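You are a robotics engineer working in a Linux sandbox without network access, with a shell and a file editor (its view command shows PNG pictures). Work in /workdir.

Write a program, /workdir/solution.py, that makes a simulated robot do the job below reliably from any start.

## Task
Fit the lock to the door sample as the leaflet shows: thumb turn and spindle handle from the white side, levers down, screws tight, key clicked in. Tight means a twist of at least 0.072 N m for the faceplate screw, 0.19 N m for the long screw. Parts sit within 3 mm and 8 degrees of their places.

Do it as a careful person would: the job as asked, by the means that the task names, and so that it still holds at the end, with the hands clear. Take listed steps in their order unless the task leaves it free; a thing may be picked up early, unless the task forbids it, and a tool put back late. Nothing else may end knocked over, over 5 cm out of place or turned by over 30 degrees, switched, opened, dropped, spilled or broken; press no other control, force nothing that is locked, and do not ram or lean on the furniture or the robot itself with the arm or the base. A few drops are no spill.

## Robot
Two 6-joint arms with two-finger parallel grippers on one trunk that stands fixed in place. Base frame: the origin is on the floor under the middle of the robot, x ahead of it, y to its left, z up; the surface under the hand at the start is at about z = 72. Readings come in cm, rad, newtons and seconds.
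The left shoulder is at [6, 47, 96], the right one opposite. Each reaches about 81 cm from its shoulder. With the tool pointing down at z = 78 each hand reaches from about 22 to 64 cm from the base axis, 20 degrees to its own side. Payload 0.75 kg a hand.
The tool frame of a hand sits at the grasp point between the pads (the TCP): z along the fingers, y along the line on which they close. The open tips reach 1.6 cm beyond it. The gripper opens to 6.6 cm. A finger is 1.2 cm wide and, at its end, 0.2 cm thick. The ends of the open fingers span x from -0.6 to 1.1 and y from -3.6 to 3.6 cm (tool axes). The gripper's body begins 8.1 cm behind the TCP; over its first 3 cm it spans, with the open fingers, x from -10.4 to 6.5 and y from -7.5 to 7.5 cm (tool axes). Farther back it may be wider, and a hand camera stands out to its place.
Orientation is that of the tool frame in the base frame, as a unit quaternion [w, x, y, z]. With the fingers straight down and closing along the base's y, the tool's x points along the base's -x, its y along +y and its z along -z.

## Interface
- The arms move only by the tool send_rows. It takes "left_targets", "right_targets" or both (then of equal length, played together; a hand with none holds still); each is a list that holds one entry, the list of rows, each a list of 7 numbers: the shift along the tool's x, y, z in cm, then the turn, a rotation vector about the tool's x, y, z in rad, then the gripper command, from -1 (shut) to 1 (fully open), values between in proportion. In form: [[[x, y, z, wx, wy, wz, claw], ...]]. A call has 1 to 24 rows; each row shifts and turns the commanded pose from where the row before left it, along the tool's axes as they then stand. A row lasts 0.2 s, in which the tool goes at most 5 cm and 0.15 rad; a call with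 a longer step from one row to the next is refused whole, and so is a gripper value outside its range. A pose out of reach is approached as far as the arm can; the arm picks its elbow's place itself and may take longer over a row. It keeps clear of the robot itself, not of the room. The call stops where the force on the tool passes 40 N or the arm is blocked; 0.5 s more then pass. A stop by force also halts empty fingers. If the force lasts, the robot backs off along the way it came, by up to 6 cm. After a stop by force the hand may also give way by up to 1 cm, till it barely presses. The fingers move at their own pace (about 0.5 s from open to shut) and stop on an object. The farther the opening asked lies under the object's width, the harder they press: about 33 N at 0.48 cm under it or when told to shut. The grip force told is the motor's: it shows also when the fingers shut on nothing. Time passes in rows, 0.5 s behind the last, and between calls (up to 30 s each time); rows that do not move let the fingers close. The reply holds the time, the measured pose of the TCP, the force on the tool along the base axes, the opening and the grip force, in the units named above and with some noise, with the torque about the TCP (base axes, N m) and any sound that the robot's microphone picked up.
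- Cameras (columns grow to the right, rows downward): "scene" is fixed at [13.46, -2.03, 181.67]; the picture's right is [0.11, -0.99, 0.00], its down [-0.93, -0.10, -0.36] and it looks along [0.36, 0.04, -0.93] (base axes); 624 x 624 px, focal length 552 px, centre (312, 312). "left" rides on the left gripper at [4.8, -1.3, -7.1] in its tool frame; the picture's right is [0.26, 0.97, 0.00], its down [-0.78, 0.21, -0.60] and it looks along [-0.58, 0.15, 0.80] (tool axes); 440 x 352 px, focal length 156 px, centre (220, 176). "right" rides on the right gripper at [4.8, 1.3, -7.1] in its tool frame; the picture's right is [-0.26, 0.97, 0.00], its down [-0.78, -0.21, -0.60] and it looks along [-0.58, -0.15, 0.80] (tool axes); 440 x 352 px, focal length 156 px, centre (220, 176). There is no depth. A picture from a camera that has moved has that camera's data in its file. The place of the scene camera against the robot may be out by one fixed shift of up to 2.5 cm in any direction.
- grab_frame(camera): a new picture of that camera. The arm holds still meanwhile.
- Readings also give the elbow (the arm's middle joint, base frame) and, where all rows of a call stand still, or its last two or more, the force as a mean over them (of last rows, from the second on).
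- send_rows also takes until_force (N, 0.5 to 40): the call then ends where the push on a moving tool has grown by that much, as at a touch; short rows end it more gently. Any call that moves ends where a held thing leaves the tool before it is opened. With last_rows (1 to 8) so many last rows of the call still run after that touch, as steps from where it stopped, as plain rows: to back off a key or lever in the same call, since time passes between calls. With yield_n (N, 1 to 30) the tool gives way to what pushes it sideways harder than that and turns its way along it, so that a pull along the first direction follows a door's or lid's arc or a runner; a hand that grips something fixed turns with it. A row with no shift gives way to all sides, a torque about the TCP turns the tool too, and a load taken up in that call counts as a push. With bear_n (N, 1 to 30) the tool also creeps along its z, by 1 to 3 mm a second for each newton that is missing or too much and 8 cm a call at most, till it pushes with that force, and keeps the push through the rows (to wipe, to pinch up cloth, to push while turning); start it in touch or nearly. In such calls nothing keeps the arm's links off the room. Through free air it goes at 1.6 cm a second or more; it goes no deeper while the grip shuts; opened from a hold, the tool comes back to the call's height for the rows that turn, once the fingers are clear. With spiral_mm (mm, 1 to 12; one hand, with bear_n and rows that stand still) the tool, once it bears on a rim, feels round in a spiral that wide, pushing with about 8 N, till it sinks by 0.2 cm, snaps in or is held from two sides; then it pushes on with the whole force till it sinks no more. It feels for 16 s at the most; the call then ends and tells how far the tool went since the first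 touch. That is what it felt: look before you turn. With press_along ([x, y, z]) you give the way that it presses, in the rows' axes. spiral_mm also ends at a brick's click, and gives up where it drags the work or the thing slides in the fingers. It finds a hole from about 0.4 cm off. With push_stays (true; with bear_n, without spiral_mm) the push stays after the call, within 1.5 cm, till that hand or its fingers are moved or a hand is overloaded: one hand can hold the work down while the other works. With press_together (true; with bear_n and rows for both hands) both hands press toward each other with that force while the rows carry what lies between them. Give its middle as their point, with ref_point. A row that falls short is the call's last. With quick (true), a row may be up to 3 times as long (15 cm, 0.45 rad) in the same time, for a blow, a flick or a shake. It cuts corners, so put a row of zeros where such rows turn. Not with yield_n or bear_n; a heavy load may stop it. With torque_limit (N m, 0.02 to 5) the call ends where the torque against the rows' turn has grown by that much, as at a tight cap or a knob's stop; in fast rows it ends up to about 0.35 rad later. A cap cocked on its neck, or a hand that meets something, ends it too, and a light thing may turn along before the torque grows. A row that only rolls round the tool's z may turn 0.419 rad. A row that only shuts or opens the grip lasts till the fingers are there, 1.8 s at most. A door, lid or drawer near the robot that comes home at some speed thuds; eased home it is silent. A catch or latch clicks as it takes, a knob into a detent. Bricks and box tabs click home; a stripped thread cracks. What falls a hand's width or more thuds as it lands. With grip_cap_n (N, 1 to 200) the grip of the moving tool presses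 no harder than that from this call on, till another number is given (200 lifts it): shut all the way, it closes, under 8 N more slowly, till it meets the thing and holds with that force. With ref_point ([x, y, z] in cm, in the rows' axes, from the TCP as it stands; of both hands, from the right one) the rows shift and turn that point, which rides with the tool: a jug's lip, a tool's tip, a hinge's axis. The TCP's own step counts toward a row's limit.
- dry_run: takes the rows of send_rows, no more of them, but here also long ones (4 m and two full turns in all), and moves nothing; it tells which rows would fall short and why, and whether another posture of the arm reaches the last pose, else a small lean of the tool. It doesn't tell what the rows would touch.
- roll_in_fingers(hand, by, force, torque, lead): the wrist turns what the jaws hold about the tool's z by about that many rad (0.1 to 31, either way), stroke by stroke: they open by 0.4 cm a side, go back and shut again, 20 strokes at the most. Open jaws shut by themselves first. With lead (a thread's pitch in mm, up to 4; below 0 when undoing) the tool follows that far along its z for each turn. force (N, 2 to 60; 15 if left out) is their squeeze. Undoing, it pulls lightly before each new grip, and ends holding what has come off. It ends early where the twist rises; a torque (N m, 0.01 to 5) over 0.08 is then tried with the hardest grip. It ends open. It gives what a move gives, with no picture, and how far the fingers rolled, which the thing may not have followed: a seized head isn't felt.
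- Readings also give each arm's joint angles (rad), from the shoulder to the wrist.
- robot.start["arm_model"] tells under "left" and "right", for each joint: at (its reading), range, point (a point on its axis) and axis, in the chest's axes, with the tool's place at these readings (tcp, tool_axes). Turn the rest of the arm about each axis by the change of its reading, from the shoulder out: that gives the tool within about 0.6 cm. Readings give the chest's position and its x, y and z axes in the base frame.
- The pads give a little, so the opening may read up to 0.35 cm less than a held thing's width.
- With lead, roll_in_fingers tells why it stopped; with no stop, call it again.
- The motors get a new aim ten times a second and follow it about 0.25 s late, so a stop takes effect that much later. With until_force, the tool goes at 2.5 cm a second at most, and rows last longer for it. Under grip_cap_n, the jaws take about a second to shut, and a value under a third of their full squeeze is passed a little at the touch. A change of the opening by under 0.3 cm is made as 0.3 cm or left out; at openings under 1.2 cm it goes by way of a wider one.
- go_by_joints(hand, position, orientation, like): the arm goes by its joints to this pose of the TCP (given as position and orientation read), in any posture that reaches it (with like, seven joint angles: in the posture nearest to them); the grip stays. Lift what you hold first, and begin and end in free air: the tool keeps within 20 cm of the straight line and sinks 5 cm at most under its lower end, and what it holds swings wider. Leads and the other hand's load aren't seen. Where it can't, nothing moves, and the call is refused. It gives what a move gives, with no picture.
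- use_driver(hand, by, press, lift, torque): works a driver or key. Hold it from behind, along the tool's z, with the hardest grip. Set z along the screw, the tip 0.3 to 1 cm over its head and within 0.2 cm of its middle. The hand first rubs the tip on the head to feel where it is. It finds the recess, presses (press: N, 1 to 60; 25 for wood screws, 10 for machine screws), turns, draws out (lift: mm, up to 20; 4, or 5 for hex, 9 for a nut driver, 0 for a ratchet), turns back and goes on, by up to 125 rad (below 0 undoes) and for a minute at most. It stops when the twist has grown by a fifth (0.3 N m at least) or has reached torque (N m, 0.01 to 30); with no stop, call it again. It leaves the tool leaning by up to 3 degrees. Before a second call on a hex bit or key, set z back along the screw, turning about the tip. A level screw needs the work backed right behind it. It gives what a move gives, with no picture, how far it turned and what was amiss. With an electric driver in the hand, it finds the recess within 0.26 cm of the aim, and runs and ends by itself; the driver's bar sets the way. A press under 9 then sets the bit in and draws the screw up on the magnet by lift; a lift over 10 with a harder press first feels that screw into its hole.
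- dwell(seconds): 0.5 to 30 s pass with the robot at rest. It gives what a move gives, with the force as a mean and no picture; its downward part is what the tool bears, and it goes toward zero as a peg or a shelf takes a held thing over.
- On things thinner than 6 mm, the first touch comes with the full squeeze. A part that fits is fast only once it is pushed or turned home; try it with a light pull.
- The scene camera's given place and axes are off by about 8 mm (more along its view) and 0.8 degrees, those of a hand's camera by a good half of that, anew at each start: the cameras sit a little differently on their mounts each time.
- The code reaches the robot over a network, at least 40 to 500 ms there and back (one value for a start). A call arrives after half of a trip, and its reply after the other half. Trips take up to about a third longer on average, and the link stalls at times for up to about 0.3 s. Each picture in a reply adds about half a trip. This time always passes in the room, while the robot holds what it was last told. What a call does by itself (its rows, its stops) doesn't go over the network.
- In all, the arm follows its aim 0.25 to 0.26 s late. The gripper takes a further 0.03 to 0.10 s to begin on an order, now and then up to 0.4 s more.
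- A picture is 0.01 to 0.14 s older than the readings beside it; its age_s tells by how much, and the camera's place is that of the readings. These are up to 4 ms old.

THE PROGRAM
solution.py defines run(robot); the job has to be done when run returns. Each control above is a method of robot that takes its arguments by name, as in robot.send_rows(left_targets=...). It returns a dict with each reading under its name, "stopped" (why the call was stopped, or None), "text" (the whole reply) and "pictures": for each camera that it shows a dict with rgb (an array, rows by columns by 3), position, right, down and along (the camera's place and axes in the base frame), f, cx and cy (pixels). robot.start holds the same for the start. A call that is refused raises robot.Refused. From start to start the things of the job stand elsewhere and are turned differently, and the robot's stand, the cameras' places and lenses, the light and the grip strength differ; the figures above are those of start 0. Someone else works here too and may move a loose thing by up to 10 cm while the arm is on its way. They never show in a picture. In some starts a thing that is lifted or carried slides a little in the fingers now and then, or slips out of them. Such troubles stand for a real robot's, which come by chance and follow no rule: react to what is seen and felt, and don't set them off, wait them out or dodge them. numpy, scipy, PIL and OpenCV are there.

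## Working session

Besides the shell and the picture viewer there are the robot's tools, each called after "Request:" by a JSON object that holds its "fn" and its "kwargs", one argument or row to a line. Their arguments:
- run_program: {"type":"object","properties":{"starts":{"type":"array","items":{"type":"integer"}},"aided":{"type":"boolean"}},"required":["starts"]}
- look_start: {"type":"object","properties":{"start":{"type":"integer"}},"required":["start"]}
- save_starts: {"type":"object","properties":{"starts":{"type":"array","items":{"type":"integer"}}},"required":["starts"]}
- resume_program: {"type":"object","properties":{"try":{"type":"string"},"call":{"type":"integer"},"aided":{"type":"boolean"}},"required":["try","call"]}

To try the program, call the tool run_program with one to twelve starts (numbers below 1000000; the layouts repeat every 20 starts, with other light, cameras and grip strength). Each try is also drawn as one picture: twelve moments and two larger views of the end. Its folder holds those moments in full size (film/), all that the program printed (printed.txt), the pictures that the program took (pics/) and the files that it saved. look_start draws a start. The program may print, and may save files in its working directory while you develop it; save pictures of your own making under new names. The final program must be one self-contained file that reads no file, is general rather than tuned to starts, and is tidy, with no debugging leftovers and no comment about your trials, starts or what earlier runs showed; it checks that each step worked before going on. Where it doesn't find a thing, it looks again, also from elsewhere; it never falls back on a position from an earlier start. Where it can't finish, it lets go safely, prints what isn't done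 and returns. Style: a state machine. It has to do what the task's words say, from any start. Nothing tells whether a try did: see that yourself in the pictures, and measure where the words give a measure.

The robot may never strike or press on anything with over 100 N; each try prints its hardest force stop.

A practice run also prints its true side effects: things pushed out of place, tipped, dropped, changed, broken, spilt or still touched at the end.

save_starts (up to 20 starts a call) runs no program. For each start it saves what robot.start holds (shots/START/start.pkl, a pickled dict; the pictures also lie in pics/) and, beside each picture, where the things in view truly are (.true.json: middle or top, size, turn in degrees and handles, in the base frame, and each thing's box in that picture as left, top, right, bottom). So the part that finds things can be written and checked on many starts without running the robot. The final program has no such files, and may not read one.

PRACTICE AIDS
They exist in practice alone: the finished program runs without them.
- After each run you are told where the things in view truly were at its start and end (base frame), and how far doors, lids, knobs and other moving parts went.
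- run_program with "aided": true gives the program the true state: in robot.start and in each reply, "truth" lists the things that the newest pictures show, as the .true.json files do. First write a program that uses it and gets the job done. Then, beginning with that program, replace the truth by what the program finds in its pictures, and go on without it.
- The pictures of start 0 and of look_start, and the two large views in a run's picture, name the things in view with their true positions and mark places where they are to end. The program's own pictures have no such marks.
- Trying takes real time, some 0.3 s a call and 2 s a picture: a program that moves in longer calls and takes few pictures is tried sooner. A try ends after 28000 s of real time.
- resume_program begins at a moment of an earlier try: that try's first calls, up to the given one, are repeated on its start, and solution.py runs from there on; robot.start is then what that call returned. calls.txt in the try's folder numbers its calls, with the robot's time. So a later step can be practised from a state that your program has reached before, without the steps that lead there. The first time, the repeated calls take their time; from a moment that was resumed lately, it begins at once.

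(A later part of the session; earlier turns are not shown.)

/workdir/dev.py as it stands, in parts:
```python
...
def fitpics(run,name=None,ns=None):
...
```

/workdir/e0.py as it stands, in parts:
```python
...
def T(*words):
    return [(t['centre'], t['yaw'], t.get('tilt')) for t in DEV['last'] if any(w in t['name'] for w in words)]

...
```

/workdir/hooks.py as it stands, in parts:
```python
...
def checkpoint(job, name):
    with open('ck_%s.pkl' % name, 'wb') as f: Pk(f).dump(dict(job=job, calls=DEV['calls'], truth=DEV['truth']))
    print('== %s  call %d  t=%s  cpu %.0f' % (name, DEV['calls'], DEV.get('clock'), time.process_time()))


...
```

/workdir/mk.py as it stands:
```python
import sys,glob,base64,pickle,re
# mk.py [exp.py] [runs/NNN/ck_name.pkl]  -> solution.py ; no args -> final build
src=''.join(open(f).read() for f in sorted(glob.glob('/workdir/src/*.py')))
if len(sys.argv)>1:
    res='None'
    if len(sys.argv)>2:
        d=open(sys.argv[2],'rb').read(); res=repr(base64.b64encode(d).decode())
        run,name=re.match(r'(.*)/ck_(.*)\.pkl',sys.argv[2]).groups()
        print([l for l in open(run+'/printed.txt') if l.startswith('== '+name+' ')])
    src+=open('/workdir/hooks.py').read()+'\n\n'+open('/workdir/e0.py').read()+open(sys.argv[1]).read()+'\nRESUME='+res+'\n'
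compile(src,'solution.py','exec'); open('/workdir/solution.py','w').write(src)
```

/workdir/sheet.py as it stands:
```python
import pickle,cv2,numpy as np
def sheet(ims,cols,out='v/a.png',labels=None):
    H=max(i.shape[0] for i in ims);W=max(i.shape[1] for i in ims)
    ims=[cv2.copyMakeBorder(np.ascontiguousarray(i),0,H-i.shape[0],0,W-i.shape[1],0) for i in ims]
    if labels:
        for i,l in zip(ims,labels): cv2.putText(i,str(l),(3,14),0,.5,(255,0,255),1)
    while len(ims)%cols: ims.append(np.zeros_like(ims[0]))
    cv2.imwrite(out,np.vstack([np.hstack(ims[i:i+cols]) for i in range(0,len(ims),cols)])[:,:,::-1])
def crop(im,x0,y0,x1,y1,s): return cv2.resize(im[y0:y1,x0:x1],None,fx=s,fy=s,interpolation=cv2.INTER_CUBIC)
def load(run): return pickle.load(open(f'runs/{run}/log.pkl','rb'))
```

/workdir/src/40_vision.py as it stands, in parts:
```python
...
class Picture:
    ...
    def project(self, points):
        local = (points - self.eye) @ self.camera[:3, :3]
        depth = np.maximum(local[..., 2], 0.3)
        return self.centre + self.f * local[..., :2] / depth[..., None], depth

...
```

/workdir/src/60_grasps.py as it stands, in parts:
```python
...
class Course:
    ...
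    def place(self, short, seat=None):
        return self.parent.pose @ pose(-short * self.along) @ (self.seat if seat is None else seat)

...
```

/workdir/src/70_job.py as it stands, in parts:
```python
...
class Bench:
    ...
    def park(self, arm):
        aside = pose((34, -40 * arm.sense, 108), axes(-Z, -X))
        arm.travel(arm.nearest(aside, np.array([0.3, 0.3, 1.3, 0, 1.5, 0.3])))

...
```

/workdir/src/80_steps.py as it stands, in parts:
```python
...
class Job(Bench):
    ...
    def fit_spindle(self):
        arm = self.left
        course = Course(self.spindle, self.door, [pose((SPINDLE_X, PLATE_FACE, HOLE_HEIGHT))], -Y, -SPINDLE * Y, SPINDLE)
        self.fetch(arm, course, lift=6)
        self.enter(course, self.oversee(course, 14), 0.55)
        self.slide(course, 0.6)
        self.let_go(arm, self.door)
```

Request:
{"fn": "resume_program", "kwargs": {
  "try": "044_start13",
  "call": 87,
  "aided": true
}}

```text
start 13: the program ran to its end; ended at 231 s after 35 calls; force stops 0; side effects: wj cylinder is still touched; picture: runs/049_start13/film.png
truly, at the start (base frame, cm): mortise lock middle [55.0, 16.9, 77.5], turned -77.0 degrees; lock cylinder middle [58.9, 38.3, 74.5], turned 167.0 degrees; spindle handle middle [39.2, 31.4, 72.9], turned -8.0 degrees; socket handle middle [52.8, -22.2, 72.9], turned -16.0 degrees; door key middle [70.2, -19.8, 74.4], turned -86.0 degrees; faceplate screw middle [48.0, -34.1, 76.8], turned -104.0 degrees; faceplate screw middle [47.0, -38.0, 76.8], turned -104.0 degrees; long screw middle [46.1, -41.9, 75.4], turned -104.0 degrees; door sample middle [57.0, -5.0, 81.2], turned -90.0 degrees; screw stand middle [47.0, -38.0, 74.2], turned -104.0 degrees; electric cross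 screwdriver middle [64.8, -35.8, 87.9], turned -71.0 degrees; lock holder middle [55.0, 16.9, 74.0], turned -77.0 degrees
truly, at the end (base frame, cm): mortise lock middle [53.0, -4.7, 87.7], turned -89.0 degrees; lock cylinder middle [49.0, 4.2, 85.5], turned 48.0 degrees; spindle handle middle [39.2, 31.4, 72.9], turned -8.0 degrees; socket handle middle [52.8, -22.2, 72.9], turned -16.0 degrees; door key middle [70.2, -19.8, 74.4], turned -86.0 degrees; door sample middle [53.0, -4.6, 81.2], turned -89.0 degrees; lock holder middle [55.0, 16.9, 74.0], turned -76.0 degrees; cylinder rest middle [58.6, 37.2, 73.0], turned -126.0 degrees; screw stand middle [47.0, -38.0, 74.2], turned -104.0 degrees; electric cross screwdriver middle [64.8, -35.8, 87.9], turned -71.0 degrees; key rest middle [70.2, -20.0, 73.0], turned -86.0 degrees; leaflet middle [85.8, 27.4, 85.3], turned -95.0 degrees
truly, parts that move: way bar (green end pushed in: it drives in; red: o slides from -5 (shut) to 5 (open) mm: 5 at the start, 5 to 5 on the way, 5 at the end

[ 0.06 -0.07] [  0.1  -13.91  -0.05  -5.75  -9.02   4.17] [ 2.84 16.6   8.79  2.81  4.25  2.39]
   c110 want  10.3  19.7 -39.4  -0.5  23.0  10.0 | got  11.6  19.2 -38.3  -1.8  21.0   8.8 | lag   1.6   3.1 -10.0  -7.2  -2.8   7.8
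[-0.05 -0.  ] [ -0.1  -13.65  -0.49  -5.23  -8.34   4.41] [ 2.71 16.56  8.77  2.76  4.27  2.4 ]
   c111 want -22.2 -40.6  74.6   6.9 -34.0 -20.0 | got -22.4 -33.9  70.2   4.4 -34.4 -16.0 | lag  -2.7 -36.9  12.7   0.1 -12.2  -2.0
   c112 want   5.6   3.5 -14.4   1.0   9.4   1.7 | got   3.8   0.1  -6.4   2.1   5.2  -0.2 | lag   4.4   3.4 -15.4  -7.9   0.1   7.8
   c113 want   6.6  12.6 -25.0  -2.3  12.2   6.7 | got   8.7  14.1 -31.7  -3.8  19.0   5.2 | lag   0.9   0.7  -4.0  -6.3  -9.4   8.3
[-0.06  0.09] [ -0.1  -16.99   1.28  -4.21  -9.04   4.4 ] [ 2.63 18.21  9.28  2.93  4.05  2.72]
   c114 want   8.6  20.2 -33.3  -1.4  12.1  12.2 | got   7.8  21.1 -37.1  -1.2  13.5  13.3 | lag   3.3   0.3  -4.1  -7.3  -6.3   6.1
[0.1  0.08] [  0.01 -17.4    2.64  -5.34  -9.47   4.2 ] [ 2.68 17.99  9.04  3.    3.98  2.67]
   c115 want -20.2 -42.0  79.7   5.4 -37.3 -22.3 | got -21.1 -44.8  80.1   8.5 -36.2 -25.1 | lag  -1.8 -32.7  11.2  -5.4 -14.5   4.4
   c116 want   6.4  13.0 -19.3  -4.5   7.9   8.5 | got   5.5  11.9 -18.5  -5.4   6.9   5.5 | lag   3.6   2.4  -7.1  -8.9  -5.1  10.4
   c117 want   5.7  10.3 -17.8  -0.5   8.9   7.9 | got   6.3   9.0 -13.9   0.1   5.2   3.0 | lag   2.4   3.3 -10.6  -9.9  -1.9  13.0
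[-0.09 -0.04] [  0.29 -14.89   1.    -7.34  -8.59   6.49] [ 2.55 17.57  9.04  2.83  4.12  2.67]
   c118 want  10.1  22.9 -43.9  -3.3  22.8  15.6 | got  11.7  25.8 -48.0  -7.0  25.5  19.5 | lag   1.2  -0.3  -3.9  -6.5  -7.1   5.3
[ 0.01 -0.06] [  0.03 -16.44   2.61  -5.78  -9.54   5.71] [ 2.41 17.11  8.76  2.72  3.98  2.55]
   c119 want -22.5 -44.0  79.9   9.2 -38.6 -25.1 | got -21.1 -43.4  81.3   3.8 -37.5 -13.5 | lag  -3.9 -34.2  10.0   2.3 -14.6  -8.4
   c120 want   4.0   9.6 -20.3   3.9   7.8  -5.9 | got   2.2   5.6 -15.9   1.6   4.2  -2.1 | lag   4.1   4.0 -10.9  -3.7  -2.5   1.8
   c121 want   6.5  13.2 -21.3   1.0  11.6   1.0 | got   7.6  13.8 -19.2  -2.6   8.2   5.8 | lag   1.7   2.2 -10.6  -2.6  -1.3   1.1
[ 0.02 -0.09] [ -0.16 -15.4   -0.28  -1.89  -7.84   1.79] [ 2.69 17.86  8.92  2.82  4.27  2.88]
   c122 want   9.7  21.1 -42.1   0.9  22.5   6.0 | got   8.9  21.9 -45.3   2.7  24.1   0.9 | lag   3.2   1.7  -6.1  -6.5  -5.2   9.8
[0.02 0.05] [ -0.05 -15.74   0.84  -2.95  -8.37   3.23] [ 2.73 17.66  8.72  2.88  4.18  3.01]
cpu 4
```

```bash
cd /workdir && cat > t_x.py <<'E'
from dev import *
ims=[]
for run,n in ((47,6),(47,26),(48,36),(44,27)):
    d=fitpics(run,ns=[n])[0]; p=d['pic']; c=p.project(place(d['pose'],(-.8,0,0)))[0].astype(int)
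    ims.append(crop(p.rgb.astype(np.uint8),max(c[0]-55,0),max(c[1]-45,0),c[0]+55,c[1]+45,6))
sheet(ims,2)
E
python3 t_x.py
```

```text
(no output)
```

View /workdir/v/a.png

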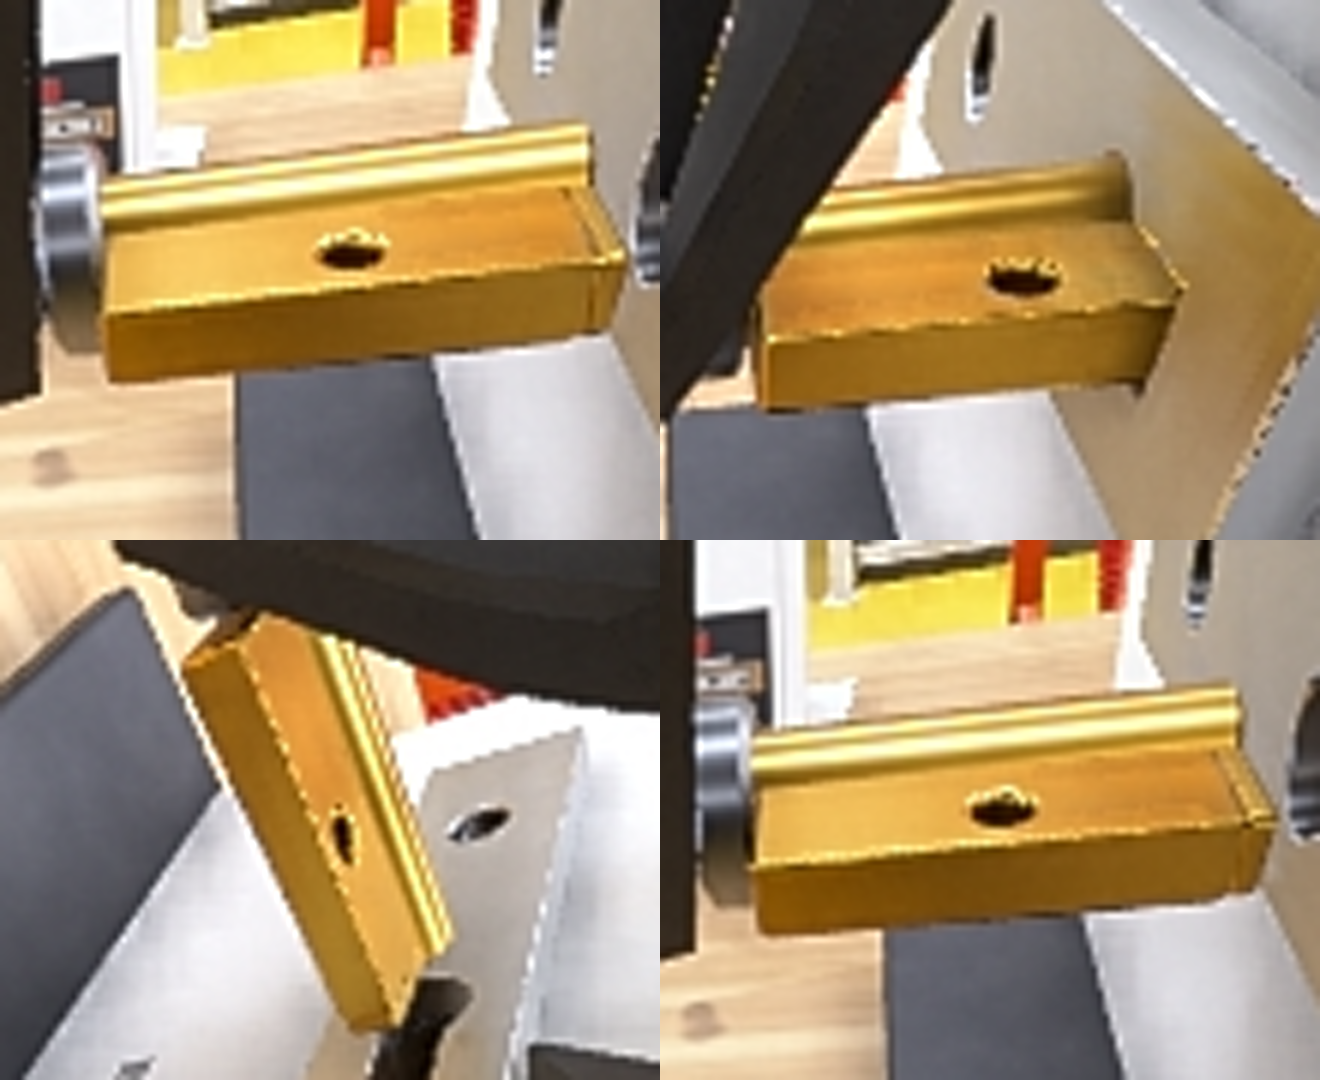

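```bash
cd /workdir
cat > e2.py <<'E'
def develop(job):
    job.fit_spindle(); print(T('spindle', 'door s')); job.park(job.left); job.park(job.right); checkpoint(job, 'spindle')
E
python3 mk.py e2.py runs/044_start13/ck_lock.pkl
```

```text
['== lock  call 87  t=172.0  cpu 12\n']
```

Request:
{"fn": "resume_program", "kwargs": {
  "try": "044_start13",
  "call": 87,
  "aided": true
}}

```text
start 13: the program ran to its end; ended at 176 s after 2 calls; force stops 0; side effects: none; picture: runs/050_start13/film.png
truly, at the start (base frame, cm): mortise lock middle [55.0, 16.9, 77.5], turned -77.0 degrees; lock cylinder middle [58.9, 38.3, 74.5], turned 167.0 degrees; spindle handle middle [39.2, 31.4, 72.9], turned -8.0 degrees; socket handle middle [52.8, -22.2, 72.9], turned -16.0 degrees; door key middle [70.2, -19.8, 74.4], turned -86.0 degrees; faceplate screw middle [48.0, -34.1, 76.8], turned -104.0 degrees; faceplate screw middle [47.0, -38.0, 76.8], turned -104.0 degrees; long screw middle [46.1, -41.9, 75.4], turned -104.0 degrees; door sample middle [57.0, -5.0, 81.2], turned -90.0 degrees; screw stand middle [47.0, -38.0, 74.2], turned -104.0 degrees; electric cross screwdriver middle [64.8, -35.8, 87.9], turned -71.0 degrees; lock holder middle [55.0, 16.9, 74.0], turned -77.0 degrees
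truly, at the end (base frame, cm): mortise lock middle [53.0, -4.7, 87.7], turned -89.0 degrees; lock cylinder middle [58.9, 38.3, 74.5], turned 167.0 degrees; spindle handle middle [39.2, 31.4, 72.9], turned -8.0 degrees; socket handle middle [52.8, -22.2, 72.9], turned -16.0 degrees; door key middle [70.2, -19.8, 74.4], turned -86.0 degrees; cylinder rest middle [58.6, 37.2, 73.0], turned -126.0 degrees; lock holder middle [55.0, 16.9, 74.0], turned -76.0 degrees; screw stand middle [47.0, -38.0, 74.2], turned -104.0 degrees; electric cross screwdriver middle [64.8, -35.8, 87.9], turned -71.0 degrees; door sample middle [53.0, -4.6, 81.2], turned -89.0 degrees
truly, parts that move: way bar (green end pushed in: it drives in; red: o slides from -5 (shut) to 5 (open) mm: 5 at the start, 5 to 5 on the way, 5 at the end
  fit0 c89 l spindle handle 0.41/244 [-0.03 -0.05 0.10 | -0.1 0.2 0.3] chi 1.2 UNSEEN
Traceback (most recent call last):
  File "solution.py", line 1785, in run
  File "solution.py", line 1866, in develop
  File "solution.py", line 1682, in fit_spindle
  File "solution.py", line 1537, in fetch
  File "solution.py", line 1458, in examine
<run_path>.Trouble: the spindle handle is not where it was
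cpu 1
```

```bash
cd /workdir && ls && wc -l src/*.py *.py && cat src/10_geometry.py src/20_shape.py
```

```text
bot.py
dev.py
e0.py
e1.py
e2.py
e3.py
fs.py
hooks.py
kin.py
lay.py
main.py
mdl.py
mk.py
mont.py
old
pics
runs
sheet.py
shots
solution.py
src
start0
t_b.py
t_f.py
t_p.py
t_q.py
t_r.py
t_x.py
v
     93 src/10_geometry.py
    148 src/20_shape.py
    167 src/30_models.py
    206 src/40_vision.py
    129 src/50_scene.py
     82 src/55_kinematics.py
    374 src/58_arm.py
    165 src/60_grasps.py
    185 src/70_job.py
    136 src/80_steps.py
     92 bot.py
     55 dev.py
     63 e0.py
      4 e1.py
      2 e2.py
     10 e3.py
      8 fs.py
    114 hooks.py
     52 kin.py
     13 lay.py
     26 main.py
    123 mdl.py
     11 mk.py
     15 mont.py
     10 sheet.py
   1868 solution.py
     30 t_b.py
     28 t_f.py
     43 t_p.py
     27 t_q.py
     14 t_r.py
      6 t_x.py
   4299 total
import cv2
import numpy as np
from scipy.sparse.csgraph import dijkstra
from scipy.spatial.distance import cdist
from scipy.spatial.transform import Rotation
from scipy.special import erfcx

# ----------------------------------------------------------------------------
# Geometry. Lengths are in cm, poses are 4 x 4 matrices.
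# ----------------------------------------------------------------------------

X, Y, Z = np.eye(3)
DEG = np.pi / 180
BENCH = 72.0


def unit(v):
    v = np.asarray(v, float)
    return v / np.maximum(np.linalg.norm(v, axis=-1, keepdims=True), 1e-9)


def turn(vector):
    """The rotation matrix of a rotation vector."""
    return cv2.Rodrigues(np.array(vector, float))[0]


def turn_vector(matrix):
    return Rotation.from_matrix(matrix).as_rotvec()


def pose(position=(0, 0, 0), rotation=None):
    result = np.eye(4)
    result[:3, 3] = position
    if rotation is not None:
        result[:3, :3] = rotation
    return result


def inverse(p):
    return pose(-p[:3, :3].T @ p[:3, 3], p[:3, :3].T)


def place(p, points):
    return np.asarray(points, float) @ p[:3, :3].T + p[:3, 3]


def axes(z, x):
    """The rotation whose z is along z and whose x is as near to x as that allows."""
    z = unit(z)
    x = unit(np.asarray(x, float) - z * np.dot(x, z))
    return np.column_stack([x, np.cross(z, x), z])


def nudged(p, step):
    """The pose shifted by step[:3] and turned about its own origin by step[3:]."""
    return pose(p[:3, 3] + step[:3], turn(step[3:]) @ p[:3, :3])


def shifted(p, shift):
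    return pose(p[:3, 3] + shift, p[:3, :3])


def difference(a, b):
    """The step that takes pose b to pose a."""
    return np.r_[a[:3, 3] - b[:3, 3], turn_vector(a[:3, :3] @ b[:3, :3].T)]


def between(a, b, share):
    return nudged(a, share * difference(b, a))


def heading(p):
    return np.arctan2(p[1, 0], p[0, 0])


def cross_matrix(v):
    return np.array([[0, -v[2], v[1]], [v[2], 0, -v[0]], [-v[1], v[0], 0]])


def carry(lever):
    """Maps a step at one point of a body to the step at the point `lever` away."""
    result = np.eye(6)
    result[:3, 3:] = -cross_matrix(lever)
    return result


def doubt(shift, angle, rotation=None, lever=(0, 0, 0)):
    """Covariance of a step: cm and degrees along given axes, at `lever` from the pivot."""
    basis = np.diag(np.r_[np.ones(3) * shift, np.ones(3) * angle * DEG] + 1e-5)
    if rotation is not None:
        basis = np.kron(np.eye(2), rotation) @ basis
    basis = carry(lever) @ basis
    return basis @ basis.T


# ----------------------------------------------------------------------------
# Shapes: the edges that a camera sees of a thing, and the solids that hide them.
# ----------------------------------------------------------------------------

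# What changes across an edge, from inside to outside, in (light, red - blue, red - green).
ANY, DARK, GREY, WARM, RED, BRIGHT = range(6)
CUES = np.array([[0, 0, 0], [1, 0, 0], [0, 1, 0], [0, -1, 0], [0, 0, -1], [-1, 0, 0]], np.float32)


class Shape:
    STEP = 0.2

    def __init__(self):
        self.marks = np.zeros((0, 18))   # point, tangent, two face normals, outward, cue, weight, length
        self.rods = np.zeros((0, 16))    # centre, tangent, two face normals, radius, cue, weight, length
        self.solids = []                 # (pose, half sizes, is it round about its z)

    def mark(self, points, tangents, faces, outward, cue, weight, length):
        rows = np.zeros((len(points), 18))
        for i, part in enumerate((points, tangents, faces[0], faces[1], outward)):
            rows[:, 3 * i:3 * i + 3] = part
        rows[:, 15:] = cue, weight, length
        self.marks = np.vstack([self.marks, rows])

    def spaced(self, a, b):
        a, b = np.array(a, float), np.array(b, float)
        length = np.linalg.norm(b - a)
        count = max(2, int(length / self.STEP + 0.3))
        return a + (np.arange(count)[:, None] + 0.5) / count * (b - a), unit(b - a), length / count

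    def edge(self, a, b, face, other, cue=ANY, weight=1.0):
        """A straight edge between two faces."""
        points, tangent, length = self.spaced(a, b)
        self.mark(points, tangent, (face, other), unit(np.add(face, other)), cue, weight, length)

    def border(self, a, b, face, outward, cue=ANY, weight=1.0):
        """A straight border of a patch or hole that lies in a face."""
        points, tangent, length = self.spaced(a, b)
        self.mark(points, tangent, (face, face), outward, cue, weight, length)

    def outline(self, corners, face, cue=ANY, weight=1.0, closed=True):
        corners = np.array(corners, float)
        for a, b in list(zip(corners, np.roll(corners, -1, 0)))[:None if closed else -1]:
            outward = unit(np.cross(b - a, face))
            self.border(a, b, face, outward * np.sign(outward @ (a - corners.mean(0))), cue, weight)

    def ring(self, centre, face, radius, cue=DARK, weight=1.0, rim=False, arc=np.pi):
        """A round hole in a face or, with rim, the rim of a round end; arc counts from x."""
        frame = axes(face, X if abs(face[0]) < 0.9 else Y)
        count = max(12, int(2 * arc * radius / self.STEP * 1.5))
        angles = ((np.arange(count) + 0.5) / count * 2 - 1) * arc
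        outward = np.outer(np.cos(angles), frame[:, 0]) + np.outer(np.sin(angles), frame[:, 1])
        self.mark(np.add(centre, radius * outward), np.cross(face, outward),
                  (face, outward if rim else face), unit(outward + face) if rim else outward,
                  cue, weight, 2 * arc * radius / count)

    def box(self, low, high):
        low, high = np.minimum(low, high), np.maximum(low, high)
        self.solids.append((pose((low + high) / 2), (high - low) / 2, False))

    def block(self, low, high, cue=ANY, weight=1.0, without=(), rounding=0.0):
        """A box with its edges, but for those of the faces whose normals are in `without`."""
        low, high = np.minimum(low, high), np.maximum(low, high)
        self.box(low + 0.3 * rounding, high - 0.3 * rounding)
        low, high = low + rounding, high - rounding
        for along in range(3):
            i, j = (along + 1) % 3, (along + 2) % 3
            for si, sj in ((-1, -1), (-1, 1), (1, -1), (1, 1)):
                faces = si * np.eye(3)[i], sj * np.eye(3)[j]
                if any(face @ normal > 0.5 for face in faces for normal in without):
                    continue
                a = np.where(faces[0] + faces[1] > 0, high, low)
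                b = np.where(np.eye(3)[along] > 0, high, a)
                if rounding:
                    self.rod(a, b, rounding, cue, weight, faces)
                else:
                    self.edge(a, b, *faces, cue, weight)

    def rod(self, a, b, radius, cue=ANY, weight=1.0, faces=None):
        """A round bar, or a rounded edge between two faces; its outline depends on the view."""
        points, tangent, length = self.spaced(a, b)
        rows = np.zeros((len(points), 16))
        rows[:, :3], rows[:, 3:6], rows[:, 12:] = points, tangent, (radius, cue, weight, length)
        rows[:, 6:12] = np.ravel(faces) if faces else 0
        self.rods = np.vstack([self.rods, rows])
        if not faces:
            frame = axes(tangent, X if abs(tangent[0]) < 0.9 else Y)
            half = np.array([radius, radius, length * len(points) / 2])
            self.solids.append((pose(points.mean(0), frame), half, True))

    def joined(self, other, where):
        """This shape together with another that sits at a pose in it."""
        result, marks, rods = Shape(), other.marks.copy(), other.rods.copy()
        for rows, vectors in ((marks, 5), (rods, 4)):
            for i in range(vectors):
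                rows[:, 3 * i:3 * i + 3] = rows[:, 3 * i:3 * i + 3] @ where[:3, :3].T
            rows[:, :3] += where[:3, 3]
        result.marks, result.rods = np.vstack([self.marks, marks]), np.vstack([self.rods, rods])
        result.solids = self.solids + other.solids_at(where)
        return result

    def solids_at(self, where):
        return [(where @ frame, half, is_round) for frame, half, is_round in self.solids]

    def balls(self, where):
        """Small balls (x, y, z, radius) along the edges."""
        rows = np.vstack([np.column_stack([self.marks[:, :3], np.full(len(self.marks), 0.1)]), self.rods[:, [0, 1, 2, 12]]])
        rows = rows[np.unique(np.round(rows[:, :3] / 2.2), axis=0, return_index=True)[1]]
        return np.column_stack([place(where, rows[:, :3]), rows[:, 3]])

    def edges_from(self, eye):
        """Rows of point, tangent, outward, cue, weight, length; and which of them face the eye."""
        m, r = self.marks, self.rods
        view = unit(eye - m[:, :3])
        one, two = (view * m[:, 6:9]).sum(1), (view * m[:, 9:12]).sum(1)
        flat = (m[:, 6:9] == m[:, 9:12]).all(1)
        crease = ~flat & (np.minimum(one, two) > 0.05)
        rows = [np.column_stack([m[:, :6], m[:, 12:15], np.where(crease, ANY, m[:, 15]),
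                                 m[:, 16] * np.where(crease, 0.4, 1.0), m[:, 17]])]
        facing = [np.maximum(one, two) > np.where(flat, 0.2, 0.03)]
        across = eye - r[:, :3]
        across -= r[:, 3:6] * (across * r[:, 3:6]).sum(1, keepdims=True)
        lean = np.minimum(r[:, 12:13] / (np.linalg.norm(across, axis=1, keepdims=True) + 1e-9), 1.0)
        for side in (-1, 1):
            outward = lean * unit(across) + side * np.sqrt(1 - lean ** 2) * np.cross(r[:, 3:6], unit(across))
            rows.append(np.column_stack([r[:, :3] + r[:, 12:13] * outward, r[:, 3:6], outward, r[:, 13:]]))
            within = np.minimum((outward * r[:, 6:9]).sum(1), (outward * r[:, 9:12]).sum(1)) >= 0
            facing.append(within & (lean[:, 0] < 0.8))
        return np.vstack(rows), np.concatenate(facing)


def hidden(eye, points, solids, inset=0.02):
    """Which of the points lie behind one of the solids."""
    result = np.zeros(len(points), bool)
    for frame, half, is_round in solids:
        half = half - inset
        start = (eye - frame[:3, 3]) @ frame[:3, :3]
        ray = (points - eye) @ frame[:3, :3] + 1e-12
        first, last = (-half - start) / ray, (half - start) / ray
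        enter, leave = np.minimum(first, last).max(1), np.maximum(first, last).min(1)
        if is_round:
            a, b = (ray[:, :2] ** 2).sum(1), ray[:, :2] @ start[:2]
            root = np.sqrt(np.maximum(b * b - a * (start[:2] @ start[:2] - half[0] ** 2), 0))
            enter, leave = np.maximum(enter, (-b - root) / a), np.minimum(leave, (root - b) / a)
        result |= np.maximum(enter, 0) < np.minimum(leave, 1)
    return result
```

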